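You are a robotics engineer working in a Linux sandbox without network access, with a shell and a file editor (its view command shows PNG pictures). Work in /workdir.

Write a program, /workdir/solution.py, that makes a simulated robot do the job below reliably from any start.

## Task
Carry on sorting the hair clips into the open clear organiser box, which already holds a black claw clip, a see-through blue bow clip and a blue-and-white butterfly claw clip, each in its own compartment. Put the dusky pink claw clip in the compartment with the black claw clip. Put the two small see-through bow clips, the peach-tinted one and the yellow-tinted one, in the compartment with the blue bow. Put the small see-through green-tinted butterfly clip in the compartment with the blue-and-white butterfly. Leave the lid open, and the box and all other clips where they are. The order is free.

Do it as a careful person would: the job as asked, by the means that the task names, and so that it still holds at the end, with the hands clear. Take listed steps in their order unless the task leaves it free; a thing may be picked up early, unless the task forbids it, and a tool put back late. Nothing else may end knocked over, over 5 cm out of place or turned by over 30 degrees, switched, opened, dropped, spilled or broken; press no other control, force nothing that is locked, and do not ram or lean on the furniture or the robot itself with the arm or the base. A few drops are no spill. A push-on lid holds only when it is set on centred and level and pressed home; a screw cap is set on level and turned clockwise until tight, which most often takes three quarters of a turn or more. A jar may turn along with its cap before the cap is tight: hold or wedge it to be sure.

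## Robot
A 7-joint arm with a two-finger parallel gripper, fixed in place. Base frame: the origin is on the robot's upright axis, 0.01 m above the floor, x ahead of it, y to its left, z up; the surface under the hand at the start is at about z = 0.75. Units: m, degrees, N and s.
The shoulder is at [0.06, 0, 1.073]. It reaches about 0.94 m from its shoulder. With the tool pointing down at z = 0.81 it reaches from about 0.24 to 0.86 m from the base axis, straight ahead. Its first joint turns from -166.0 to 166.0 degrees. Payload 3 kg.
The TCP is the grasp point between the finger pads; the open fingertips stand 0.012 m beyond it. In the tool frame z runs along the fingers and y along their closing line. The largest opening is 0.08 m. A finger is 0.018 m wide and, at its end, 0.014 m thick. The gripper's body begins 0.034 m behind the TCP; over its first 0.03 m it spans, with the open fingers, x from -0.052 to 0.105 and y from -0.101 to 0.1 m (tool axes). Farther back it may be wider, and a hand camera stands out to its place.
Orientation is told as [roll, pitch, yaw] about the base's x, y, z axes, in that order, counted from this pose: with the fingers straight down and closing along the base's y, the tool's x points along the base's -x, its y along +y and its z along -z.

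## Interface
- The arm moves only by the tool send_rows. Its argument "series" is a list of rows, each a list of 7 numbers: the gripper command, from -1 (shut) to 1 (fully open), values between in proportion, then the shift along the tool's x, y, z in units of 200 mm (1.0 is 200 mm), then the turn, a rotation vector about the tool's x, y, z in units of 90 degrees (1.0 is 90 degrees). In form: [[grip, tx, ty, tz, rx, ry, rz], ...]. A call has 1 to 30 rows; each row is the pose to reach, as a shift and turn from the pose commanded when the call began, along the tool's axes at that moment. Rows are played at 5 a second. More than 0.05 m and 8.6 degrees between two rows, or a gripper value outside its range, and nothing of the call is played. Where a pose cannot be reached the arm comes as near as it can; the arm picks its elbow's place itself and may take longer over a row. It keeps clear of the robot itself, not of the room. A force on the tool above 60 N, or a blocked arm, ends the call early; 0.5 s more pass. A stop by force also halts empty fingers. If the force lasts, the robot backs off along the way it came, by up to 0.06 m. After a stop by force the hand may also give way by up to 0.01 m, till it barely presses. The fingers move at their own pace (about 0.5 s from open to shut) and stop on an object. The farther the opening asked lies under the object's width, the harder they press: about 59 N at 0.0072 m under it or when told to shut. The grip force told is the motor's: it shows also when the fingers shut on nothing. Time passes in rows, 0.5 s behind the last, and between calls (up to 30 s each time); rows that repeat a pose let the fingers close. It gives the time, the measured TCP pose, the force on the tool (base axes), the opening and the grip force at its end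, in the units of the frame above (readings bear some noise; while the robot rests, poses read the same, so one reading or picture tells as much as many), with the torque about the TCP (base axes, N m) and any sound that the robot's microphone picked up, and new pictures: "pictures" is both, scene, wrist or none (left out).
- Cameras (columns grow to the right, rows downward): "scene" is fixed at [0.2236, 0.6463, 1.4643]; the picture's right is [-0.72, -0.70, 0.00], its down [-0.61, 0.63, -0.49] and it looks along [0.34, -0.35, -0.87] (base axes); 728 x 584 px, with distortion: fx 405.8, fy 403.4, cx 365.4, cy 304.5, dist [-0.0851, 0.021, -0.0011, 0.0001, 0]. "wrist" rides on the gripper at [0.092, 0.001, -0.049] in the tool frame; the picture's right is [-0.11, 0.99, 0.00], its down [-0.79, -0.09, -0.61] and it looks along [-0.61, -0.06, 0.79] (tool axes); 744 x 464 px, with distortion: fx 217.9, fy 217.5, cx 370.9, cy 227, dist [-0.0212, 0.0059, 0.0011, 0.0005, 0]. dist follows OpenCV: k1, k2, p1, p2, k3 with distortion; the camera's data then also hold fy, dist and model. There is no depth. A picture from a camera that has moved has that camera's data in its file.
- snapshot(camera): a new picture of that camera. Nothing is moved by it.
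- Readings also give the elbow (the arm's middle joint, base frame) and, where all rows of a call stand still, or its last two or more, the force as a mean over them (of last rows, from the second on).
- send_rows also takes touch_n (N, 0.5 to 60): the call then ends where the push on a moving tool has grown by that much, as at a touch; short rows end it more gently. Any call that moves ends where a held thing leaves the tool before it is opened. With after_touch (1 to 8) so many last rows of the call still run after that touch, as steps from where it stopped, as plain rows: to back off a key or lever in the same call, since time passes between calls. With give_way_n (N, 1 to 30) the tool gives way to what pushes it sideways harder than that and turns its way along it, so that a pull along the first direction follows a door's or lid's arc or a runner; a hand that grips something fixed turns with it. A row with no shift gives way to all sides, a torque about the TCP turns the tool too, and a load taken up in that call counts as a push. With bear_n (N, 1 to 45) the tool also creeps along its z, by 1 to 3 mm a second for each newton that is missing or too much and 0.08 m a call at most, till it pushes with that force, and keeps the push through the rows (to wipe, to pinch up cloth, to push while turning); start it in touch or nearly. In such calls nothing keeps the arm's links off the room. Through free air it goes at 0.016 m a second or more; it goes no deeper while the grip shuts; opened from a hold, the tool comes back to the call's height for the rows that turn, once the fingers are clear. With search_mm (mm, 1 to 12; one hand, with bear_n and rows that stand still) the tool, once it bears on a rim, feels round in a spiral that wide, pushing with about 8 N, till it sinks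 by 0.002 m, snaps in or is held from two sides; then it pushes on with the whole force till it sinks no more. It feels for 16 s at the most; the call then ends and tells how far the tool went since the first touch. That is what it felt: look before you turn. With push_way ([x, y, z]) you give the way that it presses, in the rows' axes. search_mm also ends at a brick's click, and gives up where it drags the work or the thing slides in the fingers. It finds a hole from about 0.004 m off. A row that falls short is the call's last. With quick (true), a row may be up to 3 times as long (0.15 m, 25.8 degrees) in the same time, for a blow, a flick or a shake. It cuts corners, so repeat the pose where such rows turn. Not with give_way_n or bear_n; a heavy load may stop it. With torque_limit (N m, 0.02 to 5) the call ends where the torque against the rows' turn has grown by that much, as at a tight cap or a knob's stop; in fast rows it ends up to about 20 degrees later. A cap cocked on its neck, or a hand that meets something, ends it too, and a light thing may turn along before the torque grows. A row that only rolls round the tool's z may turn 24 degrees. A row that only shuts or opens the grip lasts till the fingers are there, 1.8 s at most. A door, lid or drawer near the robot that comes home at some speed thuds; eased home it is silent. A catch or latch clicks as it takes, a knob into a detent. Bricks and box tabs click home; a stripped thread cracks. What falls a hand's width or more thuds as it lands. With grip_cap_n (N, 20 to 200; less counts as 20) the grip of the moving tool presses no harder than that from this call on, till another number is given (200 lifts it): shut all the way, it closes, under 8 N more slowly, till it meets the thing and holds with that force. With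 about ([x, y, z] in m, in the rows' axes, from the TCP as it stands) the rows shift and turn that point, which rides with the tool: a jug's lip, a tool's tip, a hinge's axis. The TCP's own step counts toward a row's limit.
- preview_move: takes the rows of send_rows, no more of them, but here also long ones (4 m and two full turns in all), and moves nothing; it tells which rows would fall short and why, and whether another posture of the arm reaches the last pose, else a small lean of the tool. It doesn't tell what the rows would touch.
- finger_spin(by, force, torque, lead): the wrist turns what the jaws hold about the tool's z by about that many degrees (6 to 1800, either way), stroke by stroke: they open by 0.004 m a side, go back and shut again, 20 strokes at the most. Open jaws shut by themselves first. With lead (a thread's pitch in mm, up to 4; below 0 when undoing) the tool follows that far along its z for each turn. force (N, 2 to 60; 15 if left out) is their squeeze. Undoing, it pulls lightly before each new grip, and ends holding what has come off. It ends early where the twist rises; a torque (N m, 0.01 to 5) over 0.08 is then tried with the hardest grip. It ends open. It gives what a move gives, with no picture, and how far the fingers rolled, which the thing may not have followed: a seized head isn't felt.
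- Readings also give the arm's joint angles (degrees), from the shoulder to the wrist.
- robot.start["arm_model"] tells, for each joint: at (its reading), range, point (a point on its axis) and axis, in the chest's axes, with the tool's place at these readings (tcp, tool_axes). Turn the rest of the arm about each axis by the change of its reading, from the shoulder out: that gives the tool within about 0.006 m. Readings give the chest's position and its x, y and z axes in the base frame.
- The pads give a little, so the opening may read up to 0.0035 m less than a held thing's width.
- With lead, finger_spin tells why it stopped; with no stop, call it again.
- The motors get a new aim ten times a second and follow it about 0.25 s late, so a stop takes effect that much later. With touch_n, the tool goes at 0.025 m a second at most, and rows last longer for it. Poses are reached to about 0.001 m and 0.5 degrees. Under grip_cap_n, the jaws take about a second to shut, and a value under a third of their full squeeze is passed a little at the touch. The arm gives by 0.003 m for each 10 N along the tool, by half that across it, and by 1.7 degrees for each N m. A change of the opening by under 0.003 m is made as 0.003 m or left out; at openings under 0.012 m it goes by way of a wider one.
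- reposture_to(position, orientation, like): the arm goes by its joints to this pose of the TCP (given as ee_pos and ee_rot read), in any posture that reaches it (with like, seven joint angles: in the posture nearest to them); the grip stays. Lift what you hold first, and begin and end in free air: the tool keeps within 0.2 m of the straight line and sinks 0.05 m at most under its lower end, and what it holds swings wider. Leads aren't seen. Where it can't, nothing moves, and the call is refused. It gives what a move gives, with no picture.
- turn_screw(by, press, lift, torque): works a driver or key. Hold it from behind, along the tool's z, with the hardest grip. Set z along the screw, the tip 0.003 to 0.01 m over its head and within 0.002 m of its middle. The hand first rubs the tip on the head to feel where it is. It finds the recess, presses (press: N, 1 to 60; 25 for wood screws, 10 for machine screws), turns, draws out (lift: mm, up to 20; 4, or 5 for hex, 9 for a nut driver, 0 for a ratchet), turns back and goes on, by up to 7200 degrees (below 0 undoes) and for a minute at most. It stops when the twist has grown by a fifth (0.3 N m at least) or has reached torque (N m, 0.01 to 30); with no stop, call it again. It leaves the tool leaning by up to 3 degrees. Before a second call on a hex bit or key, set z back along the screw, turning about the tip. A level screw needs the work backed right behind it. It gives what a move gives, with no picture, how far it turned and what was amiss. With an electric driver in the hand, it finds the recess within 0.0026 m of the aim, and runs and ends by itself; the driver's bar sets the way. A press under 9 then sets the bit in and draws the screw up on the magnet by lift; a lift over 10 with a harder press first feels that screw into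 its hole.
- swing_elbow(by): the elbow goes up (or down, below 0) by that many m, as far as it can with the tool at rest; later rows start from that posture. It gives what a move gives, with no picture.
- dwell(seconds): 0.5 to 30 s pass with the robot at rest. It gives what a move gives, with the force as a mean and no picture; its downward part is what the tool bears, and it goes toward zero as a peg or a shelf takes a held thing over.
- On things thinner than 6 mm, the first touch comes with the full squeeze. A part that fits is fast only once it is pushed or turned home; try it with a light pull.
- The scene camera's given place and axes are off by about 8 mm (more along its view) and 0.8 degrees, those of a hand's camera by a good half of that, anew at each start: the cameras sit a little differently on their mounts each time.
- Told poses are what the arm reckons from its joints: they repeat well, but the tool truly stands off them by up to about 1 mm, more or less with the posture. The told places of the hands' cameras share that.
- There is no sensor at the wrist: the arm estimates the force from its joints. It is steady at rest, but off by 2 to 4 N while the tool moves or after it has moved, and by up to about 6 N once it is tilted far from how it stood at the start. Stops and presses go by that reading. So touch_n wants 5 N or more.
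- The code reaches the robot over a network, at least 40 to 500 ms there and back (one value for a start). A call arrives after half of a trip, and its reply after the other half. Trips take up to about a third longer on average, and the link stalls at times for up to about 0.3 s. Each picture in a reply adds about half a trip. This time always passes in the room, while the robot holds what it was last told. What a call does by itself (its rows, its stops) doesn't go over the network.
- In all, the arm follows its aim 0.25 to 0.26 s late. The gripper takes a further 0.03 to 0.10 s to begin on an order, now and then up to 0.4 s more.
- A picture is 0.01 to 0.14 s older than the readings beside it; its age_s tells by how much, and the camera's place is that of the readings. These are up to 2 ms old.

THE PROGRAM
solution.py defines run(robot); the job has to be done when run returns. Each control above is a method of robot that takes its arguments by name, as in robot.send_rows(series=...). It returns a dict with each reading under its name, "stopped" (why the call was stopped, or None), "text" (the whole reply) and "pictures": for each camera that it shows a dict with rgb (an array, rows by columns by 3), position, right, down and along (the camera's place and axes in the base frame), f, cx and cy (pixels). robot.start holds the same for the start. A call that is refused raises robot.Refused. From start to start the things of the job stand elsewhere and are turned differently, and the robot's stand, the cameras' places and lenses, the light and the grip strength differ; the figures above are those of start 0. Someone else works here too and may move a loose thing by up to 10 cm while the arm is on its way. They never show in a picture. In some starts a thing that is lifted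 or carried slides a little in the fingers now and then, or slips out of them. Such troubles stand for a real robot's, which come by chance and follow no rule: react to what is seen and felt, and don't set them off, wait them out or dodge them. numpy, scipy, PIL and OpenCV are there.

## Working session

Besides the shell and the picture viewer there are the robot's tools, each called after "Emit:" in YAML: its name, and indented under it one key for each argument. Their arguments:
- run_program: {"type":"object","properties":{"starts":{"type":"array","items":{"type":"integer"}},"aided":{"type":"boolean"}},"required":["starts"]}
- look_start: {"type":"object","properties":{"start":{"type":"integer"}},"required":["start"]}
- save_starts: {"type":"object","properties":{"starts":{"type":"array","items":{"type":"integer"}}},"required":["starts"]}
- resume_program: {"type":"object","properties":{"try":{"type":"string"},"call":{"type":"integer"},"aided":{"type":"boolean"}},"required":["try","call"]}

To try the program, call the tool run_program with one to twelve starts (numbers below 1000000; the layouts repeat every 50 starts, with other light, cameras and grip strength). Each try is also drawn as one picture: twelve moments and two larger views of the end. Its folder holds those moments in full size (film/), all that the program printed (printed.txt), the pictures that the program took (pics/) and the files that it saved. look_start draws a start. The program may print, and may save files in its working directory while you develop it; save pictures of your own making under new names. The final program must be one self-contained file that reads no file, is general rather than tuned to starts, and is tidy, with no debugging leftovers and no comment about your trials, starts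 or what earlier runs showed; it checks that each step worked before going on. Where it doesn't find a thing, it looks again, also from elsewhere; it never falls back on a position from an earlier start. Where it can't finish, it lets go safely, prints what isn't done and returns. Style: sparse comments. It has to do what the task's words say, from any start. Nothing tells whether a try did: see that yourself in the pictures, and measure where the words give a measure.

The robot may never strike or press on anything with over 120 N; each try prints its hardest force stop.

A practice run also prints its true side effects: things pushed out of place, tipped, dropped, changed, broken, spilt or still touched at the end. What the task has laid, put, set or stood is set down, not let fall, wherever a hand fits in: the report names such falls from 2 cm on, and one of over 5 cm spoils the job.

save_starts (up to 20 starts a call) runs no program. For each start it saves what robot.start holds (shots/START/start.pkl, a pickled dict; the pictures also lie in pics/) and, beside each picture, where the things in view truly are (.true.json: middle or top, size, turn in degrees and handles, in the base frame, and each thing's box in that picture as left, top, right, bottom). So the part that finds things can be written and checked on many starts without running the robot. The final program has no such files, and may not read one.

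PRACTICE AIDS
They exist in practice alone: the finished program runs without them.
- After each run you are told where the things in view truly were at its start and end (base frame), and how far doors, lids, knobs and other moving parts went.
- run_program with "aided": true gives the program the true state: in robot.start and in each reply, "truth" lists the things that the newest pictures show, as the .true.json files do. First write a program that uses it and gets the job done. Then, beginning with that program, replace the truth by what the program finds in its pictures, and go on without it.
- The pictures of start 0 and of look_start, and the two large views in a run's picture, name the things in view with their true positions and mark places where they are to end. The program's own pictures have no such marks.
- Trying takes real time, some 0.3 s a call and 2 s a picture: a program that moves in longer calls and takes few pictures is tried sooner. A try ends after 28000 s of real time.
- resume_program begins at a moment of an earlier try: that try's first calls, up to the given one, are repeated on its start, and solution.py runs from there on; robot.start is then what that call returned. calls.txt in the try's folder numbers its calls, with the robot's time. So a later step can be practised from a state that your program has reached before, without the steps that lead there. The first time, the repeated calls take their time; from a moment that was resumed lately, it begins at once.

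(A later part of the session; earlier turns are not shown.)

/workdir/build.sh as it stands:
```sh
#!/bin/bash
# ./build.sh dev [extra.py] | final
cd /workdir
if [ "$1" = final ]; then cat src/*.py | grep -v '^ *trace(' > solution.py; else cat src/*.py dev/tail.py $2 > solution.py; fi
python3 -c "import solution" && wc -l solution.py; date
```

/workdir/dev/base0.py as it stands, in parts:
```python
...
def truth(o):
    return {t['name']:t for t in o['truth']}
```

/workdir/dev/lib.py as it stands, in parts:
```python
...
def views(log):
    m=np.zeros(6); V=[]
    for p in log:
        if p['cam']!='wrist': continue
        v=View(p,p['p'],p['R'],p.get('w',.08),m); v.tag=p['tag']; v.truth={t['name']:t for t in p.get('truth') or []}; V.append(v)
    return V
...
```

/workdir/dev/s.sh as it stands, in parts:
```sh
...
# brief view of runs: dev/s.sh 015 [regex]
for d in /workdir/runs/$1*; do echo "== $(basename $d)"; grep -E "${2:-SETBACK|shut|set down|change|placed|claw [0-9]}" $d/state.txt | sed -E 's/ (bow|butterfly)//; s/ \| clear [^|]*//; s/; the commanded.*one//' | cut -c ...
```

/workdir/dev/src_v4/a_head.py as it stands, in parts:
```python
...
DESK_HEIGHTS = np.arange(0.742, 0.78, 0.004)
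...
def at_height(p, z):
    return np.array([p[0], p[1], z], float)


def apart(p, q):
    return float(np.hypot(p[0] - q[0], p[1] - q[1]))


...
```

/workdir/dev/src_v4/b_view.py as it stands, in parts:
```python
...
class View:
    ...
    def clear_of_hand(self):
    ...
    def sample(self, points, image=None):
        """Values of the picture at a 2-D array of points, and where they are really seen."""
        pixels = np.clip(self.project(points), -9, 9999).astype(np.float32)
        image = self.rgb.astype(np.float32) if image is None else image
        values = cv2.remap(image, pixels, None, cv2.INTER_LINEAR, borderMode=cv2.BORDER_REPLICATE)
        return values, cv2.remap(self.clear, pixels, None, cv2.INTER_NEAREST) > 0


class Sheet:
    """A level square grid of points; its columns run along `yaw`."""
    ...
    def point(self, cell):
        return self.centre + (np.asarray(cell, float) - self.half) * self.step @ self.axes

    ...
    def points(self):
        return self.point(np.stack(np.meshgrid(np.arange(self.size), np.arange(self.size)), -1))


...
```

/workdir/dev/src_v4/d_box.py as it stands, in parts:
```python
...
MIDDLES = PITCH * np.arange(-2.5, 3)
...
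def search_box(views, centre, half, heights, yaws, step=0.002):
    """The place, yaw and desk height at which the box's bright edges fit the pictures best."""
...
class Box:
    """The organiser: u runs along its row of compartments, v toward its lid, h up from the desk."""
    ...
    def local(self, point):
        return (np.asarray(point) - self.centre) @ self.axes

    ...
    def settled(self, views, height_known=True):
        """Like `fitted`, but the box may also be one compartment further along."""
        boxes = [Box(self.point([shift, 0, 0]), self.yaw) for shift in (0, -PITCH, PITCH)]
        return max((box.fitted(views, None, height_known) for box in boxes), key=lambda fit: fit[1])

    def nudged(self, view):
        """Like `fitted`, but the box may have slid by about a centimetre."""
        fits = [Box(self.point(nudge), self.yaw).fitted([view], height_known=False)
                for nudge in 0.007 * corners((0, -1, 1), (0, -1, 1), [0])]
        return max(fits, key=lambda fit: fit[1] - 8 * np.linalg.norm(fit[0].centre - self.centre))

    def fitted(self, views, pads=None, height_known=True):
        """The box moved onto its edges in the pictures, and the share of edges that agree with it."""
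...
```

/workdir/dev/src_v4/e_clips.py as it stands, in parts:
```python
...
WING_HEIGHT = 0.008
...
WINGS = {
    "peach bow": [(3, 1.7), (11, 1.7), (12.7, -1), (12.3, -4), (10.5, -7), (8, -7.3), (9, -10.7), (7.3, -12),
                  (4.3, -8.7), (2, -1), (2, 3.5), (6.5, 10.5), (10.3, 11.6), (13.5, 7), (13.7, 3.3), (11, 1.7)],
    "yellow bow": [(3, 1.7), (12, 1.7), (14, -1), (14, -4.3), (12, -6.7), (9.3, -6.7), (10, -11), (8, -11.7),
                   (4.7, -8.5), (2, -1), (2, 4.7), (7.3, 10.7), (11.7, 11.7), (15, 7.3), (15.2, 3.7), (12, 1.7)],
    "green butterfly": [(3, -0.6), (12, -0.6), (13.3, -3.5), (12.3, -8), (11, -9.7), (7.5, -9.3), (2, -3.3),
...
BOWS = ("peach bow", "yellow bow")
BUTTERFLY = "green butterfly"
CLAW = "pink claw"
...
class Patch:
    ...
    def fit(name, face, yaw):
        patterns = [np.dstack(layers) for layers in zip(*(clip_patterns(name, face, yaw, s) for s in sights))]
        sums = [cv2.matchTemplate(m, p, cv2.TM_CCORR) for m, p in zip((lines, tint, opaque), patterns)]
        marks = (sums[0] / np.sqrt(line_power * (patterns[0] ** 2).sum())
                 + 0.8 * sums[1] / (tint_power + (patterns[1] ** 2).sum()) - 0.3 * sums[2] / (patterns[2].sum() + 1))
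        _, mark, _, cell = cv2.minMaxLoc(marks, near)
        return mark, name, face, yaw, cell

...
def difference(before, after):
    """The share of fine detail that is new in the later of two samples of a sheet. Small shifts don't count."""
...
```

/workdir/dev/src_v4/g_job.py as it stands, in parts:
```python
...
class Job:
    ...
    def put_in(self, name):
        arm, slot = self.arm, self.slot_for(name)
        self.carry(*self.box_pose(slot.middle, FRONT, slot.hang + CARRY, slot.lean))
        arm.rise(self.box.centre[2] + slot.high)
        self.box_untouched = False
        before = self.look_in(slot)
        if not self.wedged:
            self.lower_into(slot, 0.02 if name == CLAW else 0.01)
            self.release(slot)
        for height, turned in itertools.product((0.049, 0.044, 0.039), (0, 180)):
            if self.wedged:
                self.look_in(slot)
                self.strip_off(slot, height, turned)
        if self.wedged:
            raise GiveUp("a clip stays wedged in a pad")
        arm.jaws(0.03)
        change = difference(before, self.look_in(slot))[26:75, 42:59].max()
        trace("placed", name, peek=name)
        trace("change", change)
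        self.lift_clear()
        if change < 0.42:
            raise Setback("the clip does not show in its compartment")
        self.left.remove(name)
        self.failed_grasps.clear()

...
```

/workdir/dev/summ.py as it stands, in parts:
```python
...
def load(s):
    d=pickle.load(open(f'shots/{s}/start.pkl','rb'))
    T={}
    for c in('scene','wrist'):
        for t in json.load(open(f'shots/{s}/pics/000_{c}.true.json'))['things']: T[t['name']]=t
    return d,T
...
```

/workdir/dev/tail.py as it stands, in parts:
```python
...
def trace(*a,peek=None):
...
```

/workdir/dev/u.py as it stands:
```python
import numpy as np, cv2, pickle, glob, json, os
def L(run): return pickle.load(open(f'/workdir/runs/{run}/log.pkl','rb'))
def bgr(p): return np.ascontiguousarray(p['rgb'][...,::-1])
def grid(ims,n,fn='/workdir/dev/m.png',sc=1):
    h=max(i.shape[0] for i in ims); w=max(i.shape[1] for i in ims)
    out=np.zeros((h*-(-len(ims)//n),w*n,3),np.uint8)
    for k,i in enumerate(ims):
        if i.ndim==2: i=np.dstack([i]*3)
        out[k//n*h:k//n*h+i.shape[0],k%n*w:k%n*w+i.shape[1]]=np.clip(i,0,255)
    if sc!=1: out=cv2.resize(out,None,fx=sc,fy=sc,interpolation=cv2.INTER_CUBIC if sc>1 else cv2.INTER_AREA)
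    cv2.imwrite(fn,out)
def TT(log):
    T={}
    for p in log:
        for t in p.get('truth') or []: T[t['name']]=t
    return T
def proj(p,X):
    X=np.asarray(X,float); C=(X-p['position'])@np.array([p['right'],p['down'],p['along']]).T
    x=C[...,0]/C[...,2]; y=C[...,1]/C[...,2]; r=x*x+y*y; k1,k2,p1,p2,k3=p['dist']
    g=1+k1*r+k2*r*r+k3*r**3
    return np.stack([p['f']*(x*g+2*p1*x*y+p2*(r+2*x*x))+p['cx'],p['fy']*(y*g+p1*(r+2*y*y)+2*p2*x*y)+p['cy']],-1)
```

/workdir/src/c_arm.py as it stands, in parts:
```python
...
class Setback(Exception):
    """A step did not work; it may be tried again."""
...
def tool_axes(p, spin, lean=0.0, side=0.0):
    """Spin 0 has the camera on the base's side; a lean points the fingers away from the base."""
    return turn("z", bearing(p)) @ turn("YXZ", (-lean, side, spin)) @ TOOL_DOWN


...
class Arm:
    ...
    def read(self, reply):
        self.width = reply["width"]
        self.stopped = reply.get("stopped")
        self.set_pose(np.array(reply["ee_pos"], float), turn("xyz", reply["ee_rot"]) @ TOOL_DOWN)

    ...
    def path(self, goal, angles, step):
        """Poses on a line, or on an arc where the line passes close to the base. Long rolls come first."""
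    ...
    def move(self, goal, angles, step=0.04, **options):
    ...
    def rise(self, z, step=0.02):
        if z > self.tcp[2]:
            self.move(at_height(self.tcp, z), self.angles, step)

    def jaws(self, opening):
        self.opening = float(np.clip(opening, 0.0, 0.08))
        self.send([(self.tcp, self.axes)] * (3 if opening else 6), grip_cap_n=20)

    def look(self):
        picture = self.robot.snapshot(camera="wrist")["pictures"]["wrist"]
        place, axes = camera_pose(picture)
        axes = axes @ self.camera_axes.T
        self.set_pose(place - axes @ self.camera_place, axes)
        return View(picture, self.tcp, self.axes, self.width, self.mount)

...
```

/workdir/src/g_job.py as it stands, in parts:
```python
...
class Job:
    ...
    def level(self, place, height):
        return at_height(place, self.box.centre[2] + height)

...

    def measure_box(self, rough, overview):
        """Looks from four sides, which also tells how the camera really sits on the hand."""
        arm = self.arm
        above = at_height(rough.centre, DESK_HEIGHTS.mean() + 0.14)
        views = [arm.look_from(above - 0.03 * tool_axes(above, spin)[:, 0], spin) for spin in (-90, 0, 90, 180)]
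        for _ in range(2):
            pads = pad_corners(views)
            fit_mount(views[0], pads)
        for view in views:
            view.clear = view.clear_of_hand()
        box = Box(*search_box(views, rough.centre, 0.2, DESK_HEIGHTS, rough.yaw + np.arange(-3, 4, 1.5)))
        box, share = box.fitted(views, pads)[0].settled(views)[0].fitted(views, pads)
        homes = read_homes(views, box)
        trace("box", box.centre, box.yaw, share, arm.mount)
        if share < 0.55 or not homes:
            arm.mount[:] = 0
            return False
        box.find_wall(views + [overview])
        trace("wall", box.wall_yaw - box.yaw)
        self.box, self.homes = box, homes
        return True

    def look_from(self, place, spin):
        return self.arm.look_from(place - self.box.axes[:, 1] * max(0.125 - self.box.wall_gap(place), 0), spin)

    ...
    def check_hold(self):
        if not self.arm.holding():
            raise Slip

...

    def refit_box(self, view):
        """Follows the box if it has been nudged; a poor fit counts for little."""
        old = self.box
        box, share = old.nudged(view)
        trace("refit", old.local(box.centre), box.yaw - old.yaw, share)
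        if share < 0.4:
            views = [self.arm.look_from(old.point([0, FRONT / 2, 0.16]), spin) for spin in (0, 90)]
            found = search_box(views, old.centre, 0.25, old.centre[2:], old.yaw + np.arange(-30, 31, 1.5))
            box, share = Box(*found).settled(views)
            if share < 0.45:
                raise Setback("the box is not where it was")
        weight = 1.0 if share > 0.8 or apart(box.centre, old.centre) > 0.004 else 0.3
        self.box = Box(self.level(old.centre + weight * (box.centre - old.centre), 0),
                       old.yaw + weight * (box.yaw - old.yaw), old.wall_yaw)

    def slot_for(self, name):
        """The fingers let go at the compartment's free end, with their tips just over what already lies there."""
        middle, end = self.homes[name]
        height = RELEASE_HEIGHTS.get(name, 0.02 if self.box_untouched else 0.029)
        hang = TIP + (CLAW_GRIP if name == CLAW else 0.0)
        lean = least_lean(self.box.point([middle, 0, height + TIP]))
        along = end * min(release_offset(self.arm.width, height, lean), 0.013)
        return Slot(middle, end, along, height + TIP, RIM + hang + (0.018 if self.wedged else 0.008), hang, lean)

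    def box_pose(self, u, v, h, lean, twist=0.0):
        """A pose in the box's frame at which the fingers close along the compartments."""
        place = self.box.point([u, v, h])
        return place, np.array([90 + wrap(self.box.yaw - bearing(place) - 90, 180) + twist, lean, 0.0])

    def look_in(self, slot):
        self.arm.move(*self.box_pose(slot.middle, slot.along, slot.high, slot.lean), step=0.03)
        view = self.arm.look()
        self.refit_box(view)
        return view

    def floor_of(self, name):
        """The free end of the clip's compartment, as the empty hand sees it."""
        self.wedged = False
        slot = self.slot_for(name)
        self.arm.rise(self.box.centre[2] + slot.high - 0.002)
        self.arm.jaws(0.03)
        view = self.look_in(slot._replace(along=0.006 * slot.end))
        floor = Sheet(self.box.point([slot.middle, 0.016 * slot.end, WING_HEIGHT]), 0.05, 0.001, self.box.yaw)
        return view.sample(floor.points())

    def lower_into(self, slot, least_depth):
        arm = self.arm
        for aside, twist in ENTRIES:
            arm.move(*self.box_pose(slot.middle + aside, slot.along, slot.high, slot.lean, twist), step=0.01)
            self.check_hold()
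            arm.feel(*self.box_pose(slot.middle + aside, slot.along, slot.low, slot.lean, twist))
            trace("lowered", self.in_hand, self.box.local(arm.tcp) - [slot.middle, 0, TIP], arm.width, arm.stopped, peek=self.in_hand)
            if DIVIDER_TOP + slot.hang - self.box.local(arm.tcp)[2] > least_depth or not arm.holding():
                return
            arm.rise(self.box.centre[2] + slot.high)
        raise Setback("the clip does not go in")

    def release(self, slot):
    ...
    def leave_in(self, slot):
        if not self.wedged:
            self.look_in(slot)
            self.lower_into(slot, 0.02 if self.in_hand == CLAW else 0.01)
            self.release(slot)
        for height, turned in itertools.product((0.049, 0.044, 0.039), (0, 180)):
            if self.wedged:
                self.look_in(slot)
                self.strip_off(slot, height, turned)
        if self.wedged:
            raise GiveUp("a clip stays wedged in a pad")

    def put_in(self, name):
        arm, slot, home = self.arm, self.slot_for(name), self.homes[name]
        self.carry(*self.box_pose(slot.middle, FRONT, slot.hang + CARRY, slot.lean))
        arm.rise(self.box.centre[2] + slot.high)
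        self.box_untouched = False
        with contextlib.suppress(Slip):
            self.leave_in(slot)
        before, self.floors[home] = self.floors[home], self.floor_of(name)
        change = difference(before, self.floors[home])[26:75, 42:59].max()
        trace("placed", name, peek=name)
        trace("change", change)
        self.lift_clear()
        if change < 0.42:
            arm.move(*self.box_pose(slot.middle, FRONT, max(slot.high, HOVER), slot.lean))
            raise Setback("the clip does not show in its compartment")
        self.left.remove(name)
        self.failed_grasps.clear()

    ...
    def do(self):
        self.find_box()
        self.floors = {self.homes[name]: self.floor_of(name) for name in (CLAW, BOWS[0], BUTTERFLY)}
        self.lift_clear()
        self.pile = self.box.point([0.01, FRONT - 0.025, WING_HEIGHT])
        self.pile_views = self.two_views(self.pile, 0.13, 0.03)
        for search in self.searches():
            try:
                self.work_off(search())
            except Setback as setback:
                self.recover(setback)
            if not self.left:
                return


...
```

```bash
cd /workdir; for d in runs/036_*; do echo $d $(grep -E "change" $d/state.txt | sed -E 's/ (bow|butterfly|claw)//; s/^ *[0-9]+ p[0-9]+ //; s/nochange (.)[a-z]* (.{4}).*/\1\2/; s/^change (.{4}).*/[\1]/' | tr '\n' ' '); done; for s in 213 228; do echo == $s; grep -E "SETBACK|shut|set down|placed|lowered" runs/036_start$s/state.txt | sed -E 's/ (bow|butterfly)//g; s/; the commanded pos?//; s/the force on the tool changed by as much as was asked//' | cut -c1-190 | head -27; done
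```

```text
runs/036_start213 [0.79] p0.19 g0.24 [0.80] p0.23 g0.24 lowered green [0.0003 -0.0121 0.0548] 0.0301 stopped in row 4: the force on the tool changed by as much as was asked; the commanded pos | inhand [-2. 0. 8.] y10 t0 | clear -0 5 26 y1 t0 | green 54 -12 58 y-81 t0 lowered green [0.0031 -0.0118 0.0551] 0.0297 stopped in row 4: the force on the tool changed by as much as was asked; the commanded pos | inhand [-2. 0. 9.] y10 t0 | clear -0 5 26 y1 t0 | blue -20 34 9 y117 t32 | green 57 -12 58 y-80 t0 lowered green [-0.0033 -0.0120 0.0549] 0.0297 stopped in row 4: the force on the tool changed by as much as was asked; the commanded pos | inhand [-2. -0. 9.] y10 t0 | clear -1 5 26 y1 t0 | blue -20 34 9 y117 t32 | green 51 -12 58 y-80 t0 lowered green [0.0003 -0.0122 0.0550] 0.0297 stopped in row 4: the force on the tool changed by as much as was asked; the commanded pos | inhand [-2. -0. 9.] y10 t0 | clear -1 5 26 y1 t0 | blue -20 34 9 y117 t32 | green 54 -11 58 y-94 t0 lowered green [0.0035 -0.0124 0.0551] 0.0297 stopped in row 3: the force on the tool changed by as much as was asked; the commanded pos | inhand [-2. 0. 9.] y10 t0 | clear -1 5 26 y1 t0 | blue -20 34 9 y117 t32 | green 57 -12 58 y-94 t0 lowered green [-0.0030 -0.0118 0.0551] 0.0297 stopped in row 3: the force on the tool changed by as much as was asked; the commanded pos | inhand [-2. -0. 9.] y10 t0 | clear -1 5 26 y1 t0 | blue -20 34 9 y117 t32 | green 51 -11 58 y-94 t0 lowered green [0.0059 -0.0124 0.0550] 0.0297 stopped in row 3: the force on the tool changed by as much as was asked; the commanded pos | inhand [-2. 0. 9.] y10 t0 | clear -1 5 26 y1 t0 | blue -20 34 9 y117 t32 | green 60 -13 58 y-80 t0 lowered green [-0.0063 -0.0120 0.0550] 0.0297 stopped in row 3: the force on the tool changed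 by as much as was asked; the commanded pos | inhand [-2. 0. 9.] y10 t0 | clear -1 5 26 y1 t0 | blue -20 34 9 y117 t32 | green 48 -12 58 y-80 t0 lowered green [-0.0005 -0.0117 0.0552] 0.0304 stopped in row 3: the force on the tool changed by as much as was asked; the commanded pos | inhand [ 2. -0. 9.] y-12 t177 | clear -1 14 26 y0 t0 | blue -21 43 9 y116 t32 | green 57 -11 58 y78 t177 lowered green [0.0034 -0.0122 0.0552] 0.0304 stopped in row 4: the force on the tool changed by as much as was asked; the commanded pos | inhand [ 1. -0. 9.] y-12 t177 | clear -1 14 26 y0 t0 | blue -21 43 9 y116 t32 | green 60 -12 58 y78 t177 lowered green [-0.0030 -0.0115 0.0552] 0.0304 stopped in row 4: the force on the tool changed by as much as was asked; the commanded pos | inhand [ 1. -1. 8.] y-12 t177 | clear -1 14 26 y0 t0 | blue -20 43 9 y116 t32 | green 55 -11 59 y78 t177 lowered green [0.0003 -0.0117 0.0552] 0.0304 stopped in row 3: the force on the tool changed by as much as was asked; the commanded pos | inhand [ 1. -1. 8.] y-12 t177 | clear -1 14 26 y0 t0 | blue -21 43 9 y116 t32 | green 57 -11 59 y64 t177 lowered green [0.0032 -0.0117 0.0550] 0.0304 stopped in row 3: the force on the tool changed by as much as was asked; the commanded pos | inhand [ 1. -1. 8.] y-11 t177 | clear -0 14 26 y0 t0 | blue -20 43 9 y116 t32 | green 61 -11 59 y64 t177 lowered green [-0.0029 -0.0119 0.0552] 0.0304 stopped in row 3: the force on the tool changed by as much as was asked; the commanded pos | inhand [ 2. -0. 9.] y-11 t177 | clear -0 14 26 y0 t0 | blue -20 43 9 y116 t32 | green 55 -12 58 y65 t177 lowered green [0.0060 -0.0123 0.0551] 0.0304 stopped in row 3: the force on the tool changed by as much as was asked; the commanded pos | inhand [ 1. -0. 8.] y-11 t177 | clear -0 14 26 y0 t0 | blue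 -20 43 9 y116 t32 | green 64 -12 59 y79 t177 lowered green [-0.0061 -0.0116 0.0550] 0.0304 stopped in row 3: the force on the tool changed by as much as was asked; the commanded pos | inhand [ 1. -1. 9.] y-11 t177 | clear -0 14 26 y0 t0 | blue -20 43 9 y116 t32 | green 51 -11 58 y78 t177 lowered pink [-0.0006 -0.0071 0.0552] 0.0357 stopped in row 4: the force on the tool changed by as much as was asked; the commanded pos | inhand [ 1. -0. 28.] y-0 t104 | clear 0 15 26 y-0 t0 | blue -18 44 9 y116 t32 | pink -93 -7 39 y90 t104 lowered pink [0.0026 -0.0078 0.0551] 0.0357 stopped in row 4: the force on the tool changed by as much as was asked; the commanded pos | inhand [ 2. -1. 28.] y-1 t104 | clear 3 14 26 y-0 t0 | blue -17 43 9 y116 t32 | pink -89 -7 39 y89 t104 lowered pink [-0.0030 -0.0065 0.0621] 0.0357 stopped in row 4: the force on the tool changed by as much as was asked; the commanded pos | inhand [ 1. -0. 28.] y-1 t102 | clear 1 14 26 y-0 t0 | blue -18 44 9 y116 t32 | pink -96 -6 46 y89 t102 lowered pink [0.0001 -0.0076 0.0551] 0.0357 stopped in row 5: the force on the tool changed by as much as was asked; the commanded pos | inhand [-1. -1. 28.] y-1 t95 | clear 0 15 26 y-0 t0 | blue -19 44 9 y116 t32 | pink -94 -6 39 y75 t95 lowered pink [0.0031 -0.0081 0.0553] 0.0357 stopped in row 4: the force on the tool changed by as much as was asked; the commanded pos | inhand [-2. -1. 28.] y-1 t95 | clear 2 15 26 y-0 t0 | blue -16 44 9 y116 t32 | pink -92 -7 39 y75 t95 lowered pink [-0.0027 -0.0067 0.0552] 0.0357 stopped in row 12: the force on the tool changed by as much as was asked; the commanded po | inhand [-13. -2. 20.] y-3 t44 | clear -4 14 26 y-2 t0 | blue -22 43 9 y114 t32 | pink -108 -2 47 y73 t44 lowered pink [0.0059 -0.0074 0.0609] 0.0357 stopped in row 3: the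 force on the tool changed by as much as was asked; the commanded pos | inhand [-12. -1. 19.] y-3 t46 | clear -4 14 26 y-2 t0 | blue -22 43 9 y114 t32 | pink -100 -6 53 y87 t46 lowered pink [-0.0059 -0.0070 0.0551] 0.0357 stopped in row 4: the force on the tool changed by as much as was asked; the commanded pos | inhand [-13. -2. 20.] y-3 t46 | clear -8 15 26 y-3 t0 | blue -25 44 9 y113 t32 | pink -112 -5 47 y87 t46 [0.57] p0.80 g0.68 lowered green [-0.0001 -0.0122 0.0549] 0.0308 stopped in row 3: the force on the tool changed by as much as was asked; the commanded pos | inhand [1. 0. 6.] y-2 t0 | clear -1 11 26 y1 t0 | blue -20 40 9 y117 t32 | green 57 -12 60 y89 t0 lowered green [0.0028 -0.0117 0.0551] 0.0308 stopped in row 4: the force on the tool changed by as much as was asked; the commanded pos | inhand [1. 0. 7.] y-1 t0 | clear -1 12 26 y2 t0 | blue -20 40 9 y118 t32 | green 60 -12 60 y89 t0 lowered green [-0.0030 -0.0119 0.0550] 0.0308 stopped in row 3: the force on the tool changed by as much as was asked; the commanded pos | inhand [1. 0. 7.] y-1 t0 | clear -0 11 26 y1 t0 | blue -20 40 9 y117 t32 | green 55 -12 60 y89 t0 lowered green [0.0001 -0.0116 0.0552] 0.0308 stopped in row 3: the force on the tool changed by as much as was asked; the commanded pos | inhand [ 0. -0. 7.] y-1 t0 | clear -1 13 26 y2 t0 | blue -20 41 9 y118 t32 | green 57 -11 60 y75 t0 lowered green [0.0026 -0.0117 0.0552] 0.0308 stopped in row 3: the force on the tool changed by as much as was asked; the commanded pos | inhand [ 1. -0. 7.] y-2 t0 | clear -2 13 26 y2 t0 | blue -21 41 9 y118 t32 | green 60 -12 60 y75 t0 lowered green [-0.0033 -0.0116 0.0549] 0.0308 stopped in row 3: the force on the tool changed by as much as was asked; the commanded pos | inhand [ 1. -0. 7.] y-1 t0 | clear -2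 13 26 y2 t0 | blue -21 41 9 y118 t32 | green 54 -12 60 y75 t0 lowered green [0.0059 -0.0120 0.0553] 0.0308 stopped in row 3: the force on the tool changed by as much as was asked; the commanded pos | inhand [1. 0. 7.] y-2 t0 | clear -2 13 26 y2 t0 | blue -21 41 9 y118 t32 | green 63 -12 60 y89 t0 lowered green [-0.0061 -0.0123 0.0551] 0.0308 stopped in row 3: the force on the tool changed by as much as was asked; the commanded pos | inhand [1. 0. 7.] y-1 t0 | clear -2 13 26 y2 t0 | blue -21 41 9 y118 t32 | green 52 -12 60 y89 t0 lowered green [0.0005 -0.0117 0.0551] 0.0308 stopped in row 3: the force on the tool changed by as much as was asked; the commanded pos | inhand [ 1. -0. 7.] y-1 t0 | clear -2 14 26 y1 t0 | blue -20 42 9 y117 t32 | green 58 -11 60 y88 t0 lowered green [0.0026 -0.0122 0.0552] 0.0308 stopped in row 3: the force on the tool changed by as much as was asked; the commanded pos | inhand [ 1. -0. 7.] y-1 t0 | clear -2 14 26 y1 t0 | blue -20 42 9 y117 t32 | green 60 -12 60 y88 t0 lowered green [-0.0032 -0.0122 0.0553] 0.0308 stopped in row 3: the force on the tool changed by as much as was asked; the commanded pos | inhand [ 1. -0. 7.] y-1 t0 | clear -2 14 26 y1 t0 | blue -20 42 9 y117 t32 | green 54 -12 60 y88 t0 lowered green [0.0002 -0.0119 0.0552] 0.0304 stopped in row 3: the force on the tool changed by as much as was asked; the commanded pos | inhand [0. 0. 7.] y-11 t1 | clear -2 14 26 y1 t0 | blue -20 42 9 y117 t32 | green 57 -12 60 y64 t1 lowered green [0.0027 -0.0121 0.0553] 0.0304 stopped in row 3: the force on the tool changed by as much as was asked; the commanded pos | inhand [ 1. -0. 7.] y-11 t1 | clear -2 14 26 y1 t0 | blue -20 42 9 y117 t32 | green 60 -12 60 y64 t1 lowered green [-0.0030 -0.0119 0.0552] 0.0304 stopped in row 3: the force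 on the tool changed by as much as was asked; the commanded pos | inhand [ 1. -0. 7.] y-12 t1 | clear -2 14 26 y1 t0 | blue -20 42 9 y117 t32 | green 55 -12 60 y64 t1 lowered green [0.0062 -0.0118 0.0552] 0.0304 stopped in row 3: the force on the tool changed by as much as was asked; the commanded pos | inhand [ 2. -0. 7.] y-12 t1 | clear -2 14 26 y1 t0 | blue -20 42 9 y117 t32 | green 64 -12 60 y78 t1 lowered green [-0.0061 -0.0116 0.0554] 0.0304 stopped in row 3: the force on the tool changed by as much as was asked; the commanded pos | inhand [ 1. -0. 7.] y-12 t1 | clear -2 14 26 y1 t0 | blue -20 42 9 y117 t32 | green 51 -11 60 y78 t1 lowered green [-0.0002 -0.0116 0.0552] 0.0294 stopped in row 3: the force on the tool changed by as much as was asked; the commanded pos | inhand [-0. 0. 7.] y15 t16 | clear -2 13 26 y1 t0 | blue -20 42 9 y117 t32 | green 56 -12 60 y105 t16 lowered green [0.0033 -0.0120 0.0552] 0.0294 stopped in row 3: the force on the tool changed by as much as was asked; the commanded pos | inhand [-1. 0. 7.] y15 t15 | clear -2 13 26 y1 t0 | blue -20 42 9 y117 t32 | green 59 -12 60 y104 t15 lowered green [-0.0032 -0.0121 0.0552] 0.0294 stopped in row 3: the force on the tool changed by as much as was asked; the commanded pos | inhand [-0. 0. 7.] y15 t16 | clear -2 13 26 y1 t0 | blue -20 43 9 y117 t32 | green 53 -12 60 y105 t16 lowered green [-0.0001 -0.0122 0.0552] 0.029 stopped in row 3: the force on the tool changed by as much as was asked; the commanded pos | inhand [-0. -0. 7.] y15 t15 | clear -2 13 26 y1 t0 | blue -20 43 9 y117 t32 | green 56 -12 60 y91 t15 [0.70] p0.84 p0.73
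runs/036_start224 [0.70] p0.17 g0.22 [0.73] p0.15 p0.36 lowered pink [-0.0002 -0.0068 0.0398] 0 stopped in row 13: the force on the tool changed by as much as was asked; the commanded po | inhand [ 9. 0. 32.] y-18 t117 | clear -1 -4 28 y0 t0 | blue -20 18 16 y-8 t27 | pink -85 -7 20 y72 t117 [0.80] p0.57 g0.31 [0.77] p0.22 g0.29
runs/036_start225 [0.85] p0.18 g0.19 [0.67] p0.22 g0.19 [0.78] p0.19 p0.26 [0.82] p0.32 g0.19
runs/036_start226 [0.78] p0.16 g0.24 [0.77] p0.16 p0.53 [0.66] p0.17 g0.26 [0.83] p0.39 g0.35
runs/036_start227 [0.78] p0.13 g0.19 [0.87] p0.14 p0.52 [0.90] p0.13 g0.26 [0.89] p0.30 g0.24
runs/036_start228 [0.80] p0.19 g0.22 [0.66] p0.32 p0.47 [0.47] p0.26 g0.31 [0.80] p0.25 g0.36
runs/036_start229 [0.83] p0.28 g0.20 [0.77] p0.28 g0.27 [0.78] p0.28 p0.45 [0.78] p0.44 g0.34
runs/036_start60 [0.77] p0.31 g0.33 [0.69] p0.35 p0.38 [0.74] p0.34 g0.32 [0.82] p0.53 g0.35
== 213
  75 p17 shut peach 0.0287 0.0279 | inhand [ 1. -1.  7.] y-1 t0
  88 p19 lowered peach [0.0004 -0.0015 0.0200] 0.0283 None | inhand [1. 1. 7.] y-13 t3 | clear 1 -4 26 y-0 t0 | blue  -19 18 10 y-3 t0 | peach -17 -2 25 y77 t3
 101 p21 placed peach | clear 1 -3 26 y-0 t0 | blue  -19 19 10 y-3 t0 | peach -15 -9 8 y70 t0
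 141 p28 shut yellow 0.0238 0.02365 | inhand [-1.  1. 12.] y-2 t0
 148 p29 set down [-0.1084 -0.0730 0.0104] 0.0234 None
 175 p31 shut yellow 0.0311 0.0309 | inhand [ 1. -0.  7.] y-1 t0
 188 p33 lowered yellow [0.0000 -0.0064 0.0290] 0.0311 None | inhand [ 2. -1.  7.] y-7 t1 | clear 1 -4 26 y-0 t0 | blue  -19 19 10 y-3 t0 | yello -17 -5 34 y-97 t1
 202 p35 placed yellow | clear 1 -4 26 y-0 t0 | blue  -19 18 10 y-3 t0 | yello -16 -5 19 y-88 t4
 239 p42 shut green 0.0311 0.0299 | inhand [-2.  0.  8.] y-1 t0
 248 p43 set down [-0.1089 0.0035 0.0011] 0.0311 None
 278 p47 shut green 0.0308 0.0299 | inhand [-0. -1.  7.] y-0 t0
 291 p49 lowered green [0.0003 -0.0121 0.0548] 0.0301 stopped in row 4:  | inhand [-2.  0.  8.] y10 t0 | clear -0 5 26 y1 t0 | green 54 -12 58 y-81 t0
 296 p50 lowered green [0.0031 -0.0118 0.0551] 0.0297 stopped in row 4:  | inhand [-2.  0.  9.] y10 t0 | clear -0 5 26 y1 t0 | blue  -20 34 9 y117 t32 | green 57 -12 58 y-80 t0
 301 p51 lowered green [-0.0033 -0.0120 0.0549] 0.0297 stopped in row 4:  | inhand [-2. -0.  9.] y10 t0 | clear -1 5 26 y1 t0 | blue  -20 34 9 y117 t32 | green 51 -12 58 y-80 t0
 307 p52 lowered green [0.0003 -0.0122 0.0550] 0.0297 stopped in row 4:  | inhand [-2. -0.  9.] y10 t0 | clear -1 5 26 y1 t0 | blue  -20 34 9 y117 t32 | green 54 -11 58 y-94 t0
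 312 p53 lowered green [0.0035 -0.0124 0.0551] 0.0297 stopped in row 3:  | inhand [-2.  0.  9.] y10 t0 | clear -1 5 26 y1 t0 | blue  -20 34 9 y117 t32 | green 57 -12 58 y-94 t0
 317 p54 lowered green [-0.0030 -0.0118 0.0551] 0.0297 stopped in row 3:  | inhand [-2. -0.  9.] y10 t0 | clear -1 5 26 y1 t0 | blue  -20 34 9 y117 t32 | green 51 -11 58 y-94 t0
 322 p55 lowered green [0.0059 -0.0124 0.0550] 0.0297 stopped in row 3:  | inhand [-2.  0.  9.] y10 t0 | clear -1 5 26 y1 t0 | blue  -20 34 9 y117 t32 | green 60 -13 58 y-80 t0
 327 p56 lowered green [-0.0063 -0.0120 0.0550] 0.0297 stopped in row 3:  | inhand [-2.  0.  9.] y10 t0 | clear -1 5 26 y1 t0 | blue  -20 34 9 y117 t32 | green 48 -12 58 y-80 t0
 328 p57 SETBACK the clip does not go in [0.0507 -0.0119 0.0744]
 339 p57 set down [-0.0004 0.0008 0.0020] 0.0297 None
 366 p59 shut green 0.0308 0.0299 | inhand [ 0. -1.  8.] y-2 t177
 380 p61 lowered green [-0.0005 -0.0117 0.0552] 0.0304 stopped in row 3:  | inhand [ 2. -0.  9.] y-12 t177 | clear -1 14 26 y0 t0 | blue  -21 43 9 y116 t32 | green 57 -11 58 y78 t177
 384 p62 lowered green [0.0034 -0.0122 0.0552] 0.0304 stopped in row 4:  | inhand [ 1. -0.  9.] y-12 t177 | clear -1 14 26 y0 t0 | blue  -21 43 9 y116 t32 | green 60 -12 58 y78 t177
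 389 p63 lowered green [-0.0030 -0.0115 0.0552] 0.0304 stopped in row 4:  | inhand [ 1. -1.  8.] y-12 t177 | clear -1 14 26 y0 t0 | blue  -20 43 9 y116 t32 | green 55 -11 59 y78 t177
 394 p64 lowered green [0.0003 -0.0117 0.0552] 0.0304 stopped in row 3:  | inhand [ 1. -1.  8.] y-12 t177 | clear -1 14 26 y0 t0 | blue  -21 43 9 y116 t32 | green 57 -11 59 y64 t177
 400 p65 lowered green [0.0032 -0.0117 0.0550] 0.0304 stopped in row 3:  | inhand [ 1. -1.  8.] y-11 t177 | clear -0 14 26 y0 t0 | blue  -20 43 9 y116 t32 | green 61 -11 59 y64 t177
== 228
  76 p17 shut peach 0.0288 0.0279 | inhand [-0.  0.  7.] y-1 t0
  80 p18 SETBACK the clip has slipped out [-0.1101 -0.1706 0.0498]
 100 p20 shut peach 0.0288 0.0279 | inhand [ 2. -1.  7.] y-1 t0
 114 p22 lowered peach [0.0003 -0.0014 0.0207] 0.0285 None | inhand [1. 1. 6.] y-15 t0 | clear 1 -4 26 y-0 t0 | blue  -19 17 10 y-3 t0 | peach -17 -2 26 y75 t0
 128 p24 placed peach | clear 1 -4 26 y0 t0 | blue  -19 17 10 y-3 t1 | peach -17 -9 8 y80 t0
 163 p29 shut green 0 0.0299 | inhand [-37. -41.   7.] y4 t0
 163 p30 SETBACK the fingers shut on nothing [-0.3568 -0.0694 0.0126]
 195 p36 shut green 0.0309 0.0299 | inhand [ 1. -1.  7.] y-2 t0
 210 p38 lowered green [0.0002 -0.0122 0.0390] 0.0309 None | inhand [1. 1. 7.] y-2 t0 | clear 0 -4 26 y0 t0 | blue  -19 17 10 y-3 t1 | green 58 -13 44 y-92 t0
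 224 p40 placed green | clear 0 -4 26 y0 t0 | blue  -20 17 15 y-9 t27 | green 50 -26 9 y100 t48
 256 p45 shut yellow 0.0313 0.0309 | inhand [ 1. -1.  7.] y-1 t0
 270 p47 lowered yellow [-0.0001 -0.0050 0.0284] 0.0307 None | inhand [ 0. -0.  7.] y-8 t7 | clear 0 -3 26 y-0 t0 | blue  -19 19 15 y-9 t27 | yello -19 -5 33 y-98 t7
 281 p48 placed wide 0.0307 | clear 0 -3 26 y-0 t0 | blue  -19 19 15 y-9 t27 | yello -18 -0 40 y-98 t6
 299 p50 lowered [-0.0185 -0.0608 0.0333] None | inhand [-63.  86.  30.] y-2 t171 | clear 1 -4 26 y-0 t0 | blue  -19 18 15 y-9 t27 | yello -81 -147 3 y88 t171
 310 p51 placed 0 | clear 1 -4 26 y-0 t0 | blue  -19 18 15 y-9 t27 | yello -81 -147 3 y88 t171
 313 p53 placed yellow | clear 1 -3 26 y-0 t0 | blue  -19 19 15 y-9 t27 | yello -81 -146 3 y88 t171
 347 p60 shut pink claw 0.0358 0.03728 | inhand [ 2. -0. 28.] y-0 t104
 360 p62 lowered pink claw [-0.0008 -0.0082 0.0343] 0.0358 None | inhand [ 1. -0. 28.] y-0 t104 | clear -0 -4 26 y-0 t0 | blue  -20 17 15 y-9 t27 | pink  -93 -8 18 y90 t104
 374 p64 placed pink claw | clear 1 -4 26 y-0 t0 | blue  -19 18 15 y-9 t27 | pink  -92 -8 8 y91 t104
```

```bash
cd /workdir && grep -E "refit|placed|^ *[0-9]+ p[0-9]+ box " runs/036_start213/state.txt | sed -E 's/ (bow|butterfly)//g' | cut -c1-130 | head -24; echo; for d in runs/03[2-6]_*; do grep -E "refit" $d/state.txt | tr -d '[]' | awk -v d=$d '{ if ($4*$4+$5*$5>0.004^2) print d,$0 }'; done | cut -c1-110
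```

```text
  16 p5 box [0.7513 0.3186 0.7686] -76.76 0.7339 [0.0021 0.0024 -0.0042 -0.0049 -0.0013 -0.0011]
  29 p6 refit [0.0000 0.0002 -0.0005] 0.1368 0.8667
  33 p7 refit [-0.0003 -0.0001 -0.0003] -0.1906 1
  37 p8 refit [0.0016 -0.0001 0.0017] -0.4517 0.8125
  81 p19 refit [-0.0014 0.0001 -0.0004] 0.4631 0.9412
 101 p21 refit [-0.0000 -0.0006 -0.0001] 0.08449 1
 101 p21 placed peach | clear 1 -3 26 y-0 t0 | blue  -19 19 10 y-3 t0 | peach -15 -9 8 y70 t0
 109 p23 refit [-0.0000 0.0006 -0.0006] 0.07656 0.8667
 113 p24 refit [0.0016 -0.0003 0.0016] -0.774 0.7059
 183 p33 refit [-0.0005 -0.0002 -0.0003] 0.08324 0.8824
 202 p35 refit [0.0000 0.0001 -0.0002] -0.05376 1
 202 p35 placed yellow | clear 1 -4 26 y-0 t0 | blue  -19 18 10 y-3 t0 | yello -16 -5 19 y-88 t4
 210 p37 refit [-0.0000 -0.0004 -0.0009] 0.2275 0.8
 214 p38 refit [0.0018 -0.0001 0.0017] -0.4985 0.8235
 286 p49 refit [-0.0004 -0.0076 0.0022] -0.7885 0.7059
 375 p61 refit [0.0002 -0.0087 0.0020] 0.7411 0.7222
 507 p91 refit [-0.0015 -0.0006 -0.0004] 0.4431 0.8667
 610 p105 refit [-0.0100 -0.0006 -0.0004] -2.713 0.8824
 610 p105 placed pink claw | clear 1 15 26 y-0 t0 | blue  -17 44 9 y116 t32 | pink  -123 -172 5 y147 t104
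 614 p107 refit [0.0006 -0.0049 0.0002] -0.1188 0.8333
 617 p108 refit [0.0013 0.0030 0.0020] -0.6903 0.7059
 694 p123 refit [0.0005 0.0089 0.0019] -0.6428 0.75
 776 p135 refit [-0.0011 -0.0034 0.0016] 0.2924 0.7647
 858 p147 refit [-0.0004 0.0017 0.0020] 0.5114 0.7778

runs/032_start101  742 p130 refit -0.0062 0.0013 -0.0001 -1.287 0.9474
runs/033_start101  774 p40 refit 0.0058 -0.0000 0.0000 0.8156 1
runs/034_start101  717 p28 refit 0.0050 0.0002 0.0000 0.766 0.9444
runs/035_start214  218 p36 refit -0.0007 -0.0069 -0.0001 1.771 0.8696
runs/035_start218  299 p48 refit 0.0008 -0.0064 0.0005 -1.867 0.7222
runs/035_start219  207 p39 refit 0.0016 -0.0042 0.0024 -1.287 0.6
runs/035_start219  309 p61 refit -0.0015 0.0041 -0.0002 1.102 0.9412
runs/036_start213  286 p49 refit -0.0004 -0.0076 0.0022 -0.7885 0.7059
runs/036_start213  375 p61 refit 0.0002 -0.0087 0.0020 0.7411 0.7222
runs/036_start213  610 p105 refit -0.0100 -0.0006 -0.0004 -2.713 0.8824
runs/036_start213  614 p107 refit 0.0006 -0.0049 0.0002 -0.1188 0.8333
runs/036_start213  694 p123 refit 0.0005 0.0089 0.0019 -0.6428 0.75
runs/036_start213  905 p155 refit -0.0015 0.0097 -0.0005 -0.4518 0.8
runs/036_start226  343 p58 refit -0.0017 -0.0047 -0.0001 1.937 0.8947
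runs/036_start226  350 p61 refit 0.0021 0.0058 0.0024 -1.471 0.7222
```

```bash
cd /workdir
cat > dev/t51.py <<'E'
from lib import *
import re
from multiprocessing import Pool
def tbox(v,box):
    t=v.truth.get('clear organiser box')
    if not t: return None
    b=Box(at_height(t['centre'],box.centre[2]),t['yaw']); b=Box(b.point([0,.0028,0]),b.yaw)
    f,s=b.fitted([v],height_known=False)
    return Box(at_height(f.centre,box.centre[2]),f.yaw) if apart(f.centre,b.centre)<.003 else b
def one(run):
    l=L(run); m,c,y=pickle.load(open(f'/workdir/runs/{run}/cal.pkl','rb')); V=views(l); V[0].mount[:]=m; box=Box(c,y)
    last={}; out=[]
    for k,v in enumerate(V):
        if v.tag!='look_in': continue
        v.clear=v.clear_of_hand(); b=tbox(v,box)
        if not b: continue
        mid=MIDDLES[np.abs(MIDDLES-b.local(v.tcp)[0]).argmin()]
        s=v.sample(Sheet(b.point([mid,-.016,WING_HEIGHT]),.05,.001,b.yaw).points())
        inside=set()
        for n in [*WINGS,CLAW]:
            t=v.truth.get(n+' hair clip')
            if t:
                u,w,h=b.local(t['centre'])
                if abs(u-mid)<.02 and abs(w)<.05 and h<.04: inside.add(n)
        if mid in last:
            d=difference(last[mid][0],s); new=inside-last[mid][1]; inside|=last[mid][1]
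            out.append((run,k,round(mid,3),bool(new),[d[26:e,42:59].max() for e in(75,62,56,50)]))
        last[mid]=(s,inside)
    return out
if __name__=='__main__':
    runs=[os.path.basename(d) for d in sorted(glob.glob('/workdir/runs/03[256]_*')+glob.glob('/workdir/runs/026_*')) if '036_start213' not in d]
    R=sum(Pool(8).map(one,runs),[])
    for mid in sorted({r[2] for r in R}):
        for new in (True,False):
            A=np.array([r[4] for r in R if r[2]==mid and r[3]==new]); A=np.sort(A,0)
            print(mid,new,len(A),*(np.round(A[:4] if new else A[-4:],2).T))
E
python3 dev/t51.py
```

```text
-0.094 True 34 [0.76 0.77 0.77 0.8 ] [0.73 0.75 0.76 0.77] [0.71 0.74 0.75 0.76] [0.71 0.71 0.75 0.76]
-0.094 False 30 [0.31 0.34 0.36 0.38] [0.31 0.34 0.36 0.38] [0.31 0.34 0.36 0.38] [0.31 0.33 0.35 0.38]
-0.019 True 69 [0.63 0.63 0.65 0.65] [0.44 0.56 0.59 0.63] [0.38 0.46 0.52 0.56] [0.33 0.39 0.44 0.46]
-0.019 False 68 [0.53 0.53 0.53 0.6 ] [0.4  0.41 0.45 0.49] [0.39 0.4  0.41 0.49] [0.38 0.4  0.41 0.49]
0.056 True 35 [0.61 0.63 0.63 0.63] [0.61 0.63 0.63 0.63] [0.61 0.63 0.63 0.63] [0.57 0.63 0.63 0.63]
0.056 False 36 [0.33 0.34 0.34 0.43] [0.33 0.34 0.34 0.4 ] [0.33 0.33 0.34 0.34] [0.32 0.32 0.33 0.34]
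```

```bash
cd /workdir && python3 - <<'E'
def edit(p,*pairs):
    s=open(p).read()
    for a,b in pairs:
        assert s.count(a)==1,a
        s=s.replace(a,b)
    open(p,'w').write(s)
s=open('src/g_job.py').read()
def part(a,b): return s[s.index(a):s.index(b)]
edit('src/g_job.py',
('''    def measure_box(self, rough, overview):''','''    def box_views(self, centre, spins):
        above = at_height(centre, DESK_HEIGHTS.mean() + 0.14)
        return [self.arm.look_from(above - 0.03 * tool_axes(above, spin)[:, 0], spin) for spin in spins]

    def measure_box(self, rough, overview):'''),
('''        arm = self.arm
        above = at_height(rough.centre, DESK_HEIGHTS.mean() + 0.14)
        views = [arm.look_from(above - 0.03 * tool_axes(above, spin)[:, 0], spin) for spin in (-90, 0, 90, 180)]
''','''        arm, views = self.arm, self.box_views(rough.centre, (-90, 0, 90, 180))
'''),
(part('    def refit_box(','    def slot_for('),'''    def remeasure_box(self):
        old = self.box
        views = self.box_views(old.centre, (180, 90, 0))
        found = search_box(views, old.centre, 0.25, old.centre[2:], old.yaw + np.arange(-30, 31, 1.5))
        box, share = max(old.fitted(views), Box(*found).settled(views), key=lambda fit: fit[1])
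        trace("remeasure", old.local(box.centre), box.yaw - old.yaw, share)
        if share < 0.45:
            raise Setback("the box is not where it was")
        self.box = Box(box.centre, box.yaw, old.wall_yaw)

    def box_is_in_place(self, view):
        """One picture may trim the box's place, but is not trusted with a larger change."""
        old = self.box
        box, share = old.nudged(view)
        trace("refit", old.local(box.centre), box.yaw - old.yaw, share)
        if share < 0.4 or apart(box.centre, old.centre) > 0.003:
            return False
        weight = 1.0 if share > 0.85 else 0.3
        self.box = Box(self.level(old.centre + weight * (box.centre - old.centre), 0),
                       old.yaw + weight * (box.yaw - old.yaw), old.wall_yaw)
        return True

'''),
(part('    def look_in(','    def lower_into('),'''    def hover_over(self, slot):
        self.arm.move(*self.box_pose(slot.middle, slot.along, slot.high, slot.lean), step=0.03)
        return self.arm.look()

    def look_in(self, slot):
        """Brings the hand over the compartment, and gives a picture of the floor at its free end."""
        view = self.hover_over(slot)
        if not self.box_is_in_place(view):
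            self.remeasure_box()
            view = self.hover_over(slot)
        floor = Sheet(self.box.point([slot.middle, 0.016 * slot.end, WING_HEIGHT]), 0.05, 0.001, self.box.yaw)
        return view.sample(floor.points())

    def floor_of(self, slot):
        self.arm.rise(self.box.centre[2] + slot.high - 0.002)
        self.arm.jaws(0.03)
        return self.look_in(slot)

'''),
('''            arm.rise(self.box.centre[2] + slot.high)
        raise Setback("the clip does not go in")''','''            arm.rise(self.box.centre[2] + slot.high)
        self.remeasure_box()
        raise Setback("the clip does not go in")'''),
('''        if not self.wedged:
            self.look_in(slot)
            self.lower_into(''','''        floor = self.look_in(slot)
        self.check_hold()
        self.floors[slot.middle] = floor
        if not self.wedged:
            self.lower_into('''),
('''        arm, slot, home = self.arm, self.slot_for(name), self.homes[name]
''','''        arm, slot = self.arm, self.slot_for(name)
'''),
('''        before, self.floors[home] = self.floors[home], self.floor_of(name)
        change = difference(before, self.floors[home])[26:75, 42:59].max()
''','''        before, self.floors[slot.middle] = self.floors[slot.middle], self.floor_of(slot)
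        change = difference(before, self.floors[slot.middle])[26:75, 42:59].max()
'''),
('change < 0.42','change < 0.57'),
('''        self.floors = {self.homes[name]: self.floor_of(name) for name in (CLAW, BOWS[0], BUTTERFLY)}
''','''        self.arm.jaws(0.03)
        self.floors = {slot.middle: self.look_in(slot) for slot in map(self.slot_for, (CLAW, BOWS[0], BUTTERFLY))}
'''))
E
sed -n '/def hover_over/,/def fetch/p' src/g_job.py | grep -v '^ *trace(' | sed -n '58,110p'; ./build.sh dev
```

```text
    def leave_in(self, slot):
        floor = self.look_in(slot)
        self.check_hold()
        self.floors[slot.middle] = floor
        if not self.wedged:
            self.lower_into(slot, 0.02 if self.in_hand == CLAW else 0.01)
            self.release(slot)
        for height, turned in itertools.product((0.049, 0.044, 0.039), (0, 180)):
            if self.wedged:
                self.look_in(slot)
                self.strip_off(slot, height, turned)
        if self.wedged:
            raise GiveUp("a clip stays wedged in a pad")

    def put_in(self, name):
        arm, slot = self.arm, self.slot_for(name)
        self.carry(*self.box_pose(slot.middle, FRONT, slot.hang + CARRY, slot.lean))
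        arm.rise(self.box.centre[2] + slot.high)
        self.box_untouched = False
        with contextlib.suppress(Slip):
            self.leave_in(slot)
        before, self.floors[slot.middle] = self.floors[slot.middle], self.floor_of(slot)
        change = difference(before, self.floors[slot.middle])[26:75, 42:59].max()
        self.lift_clear()
        if change < 0.57:
            arm.move(*self.box_pose(slot.middle, FRONT, max(slot.high, HOVER), slot.lean))
            raise Setback("the clip does not show in its compartment")
        self.left.remove(name)
        self.failed_grasps.clear()

    def fetch(self, clip, views):
1294 solution.py
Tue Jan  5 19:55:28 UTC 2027
```

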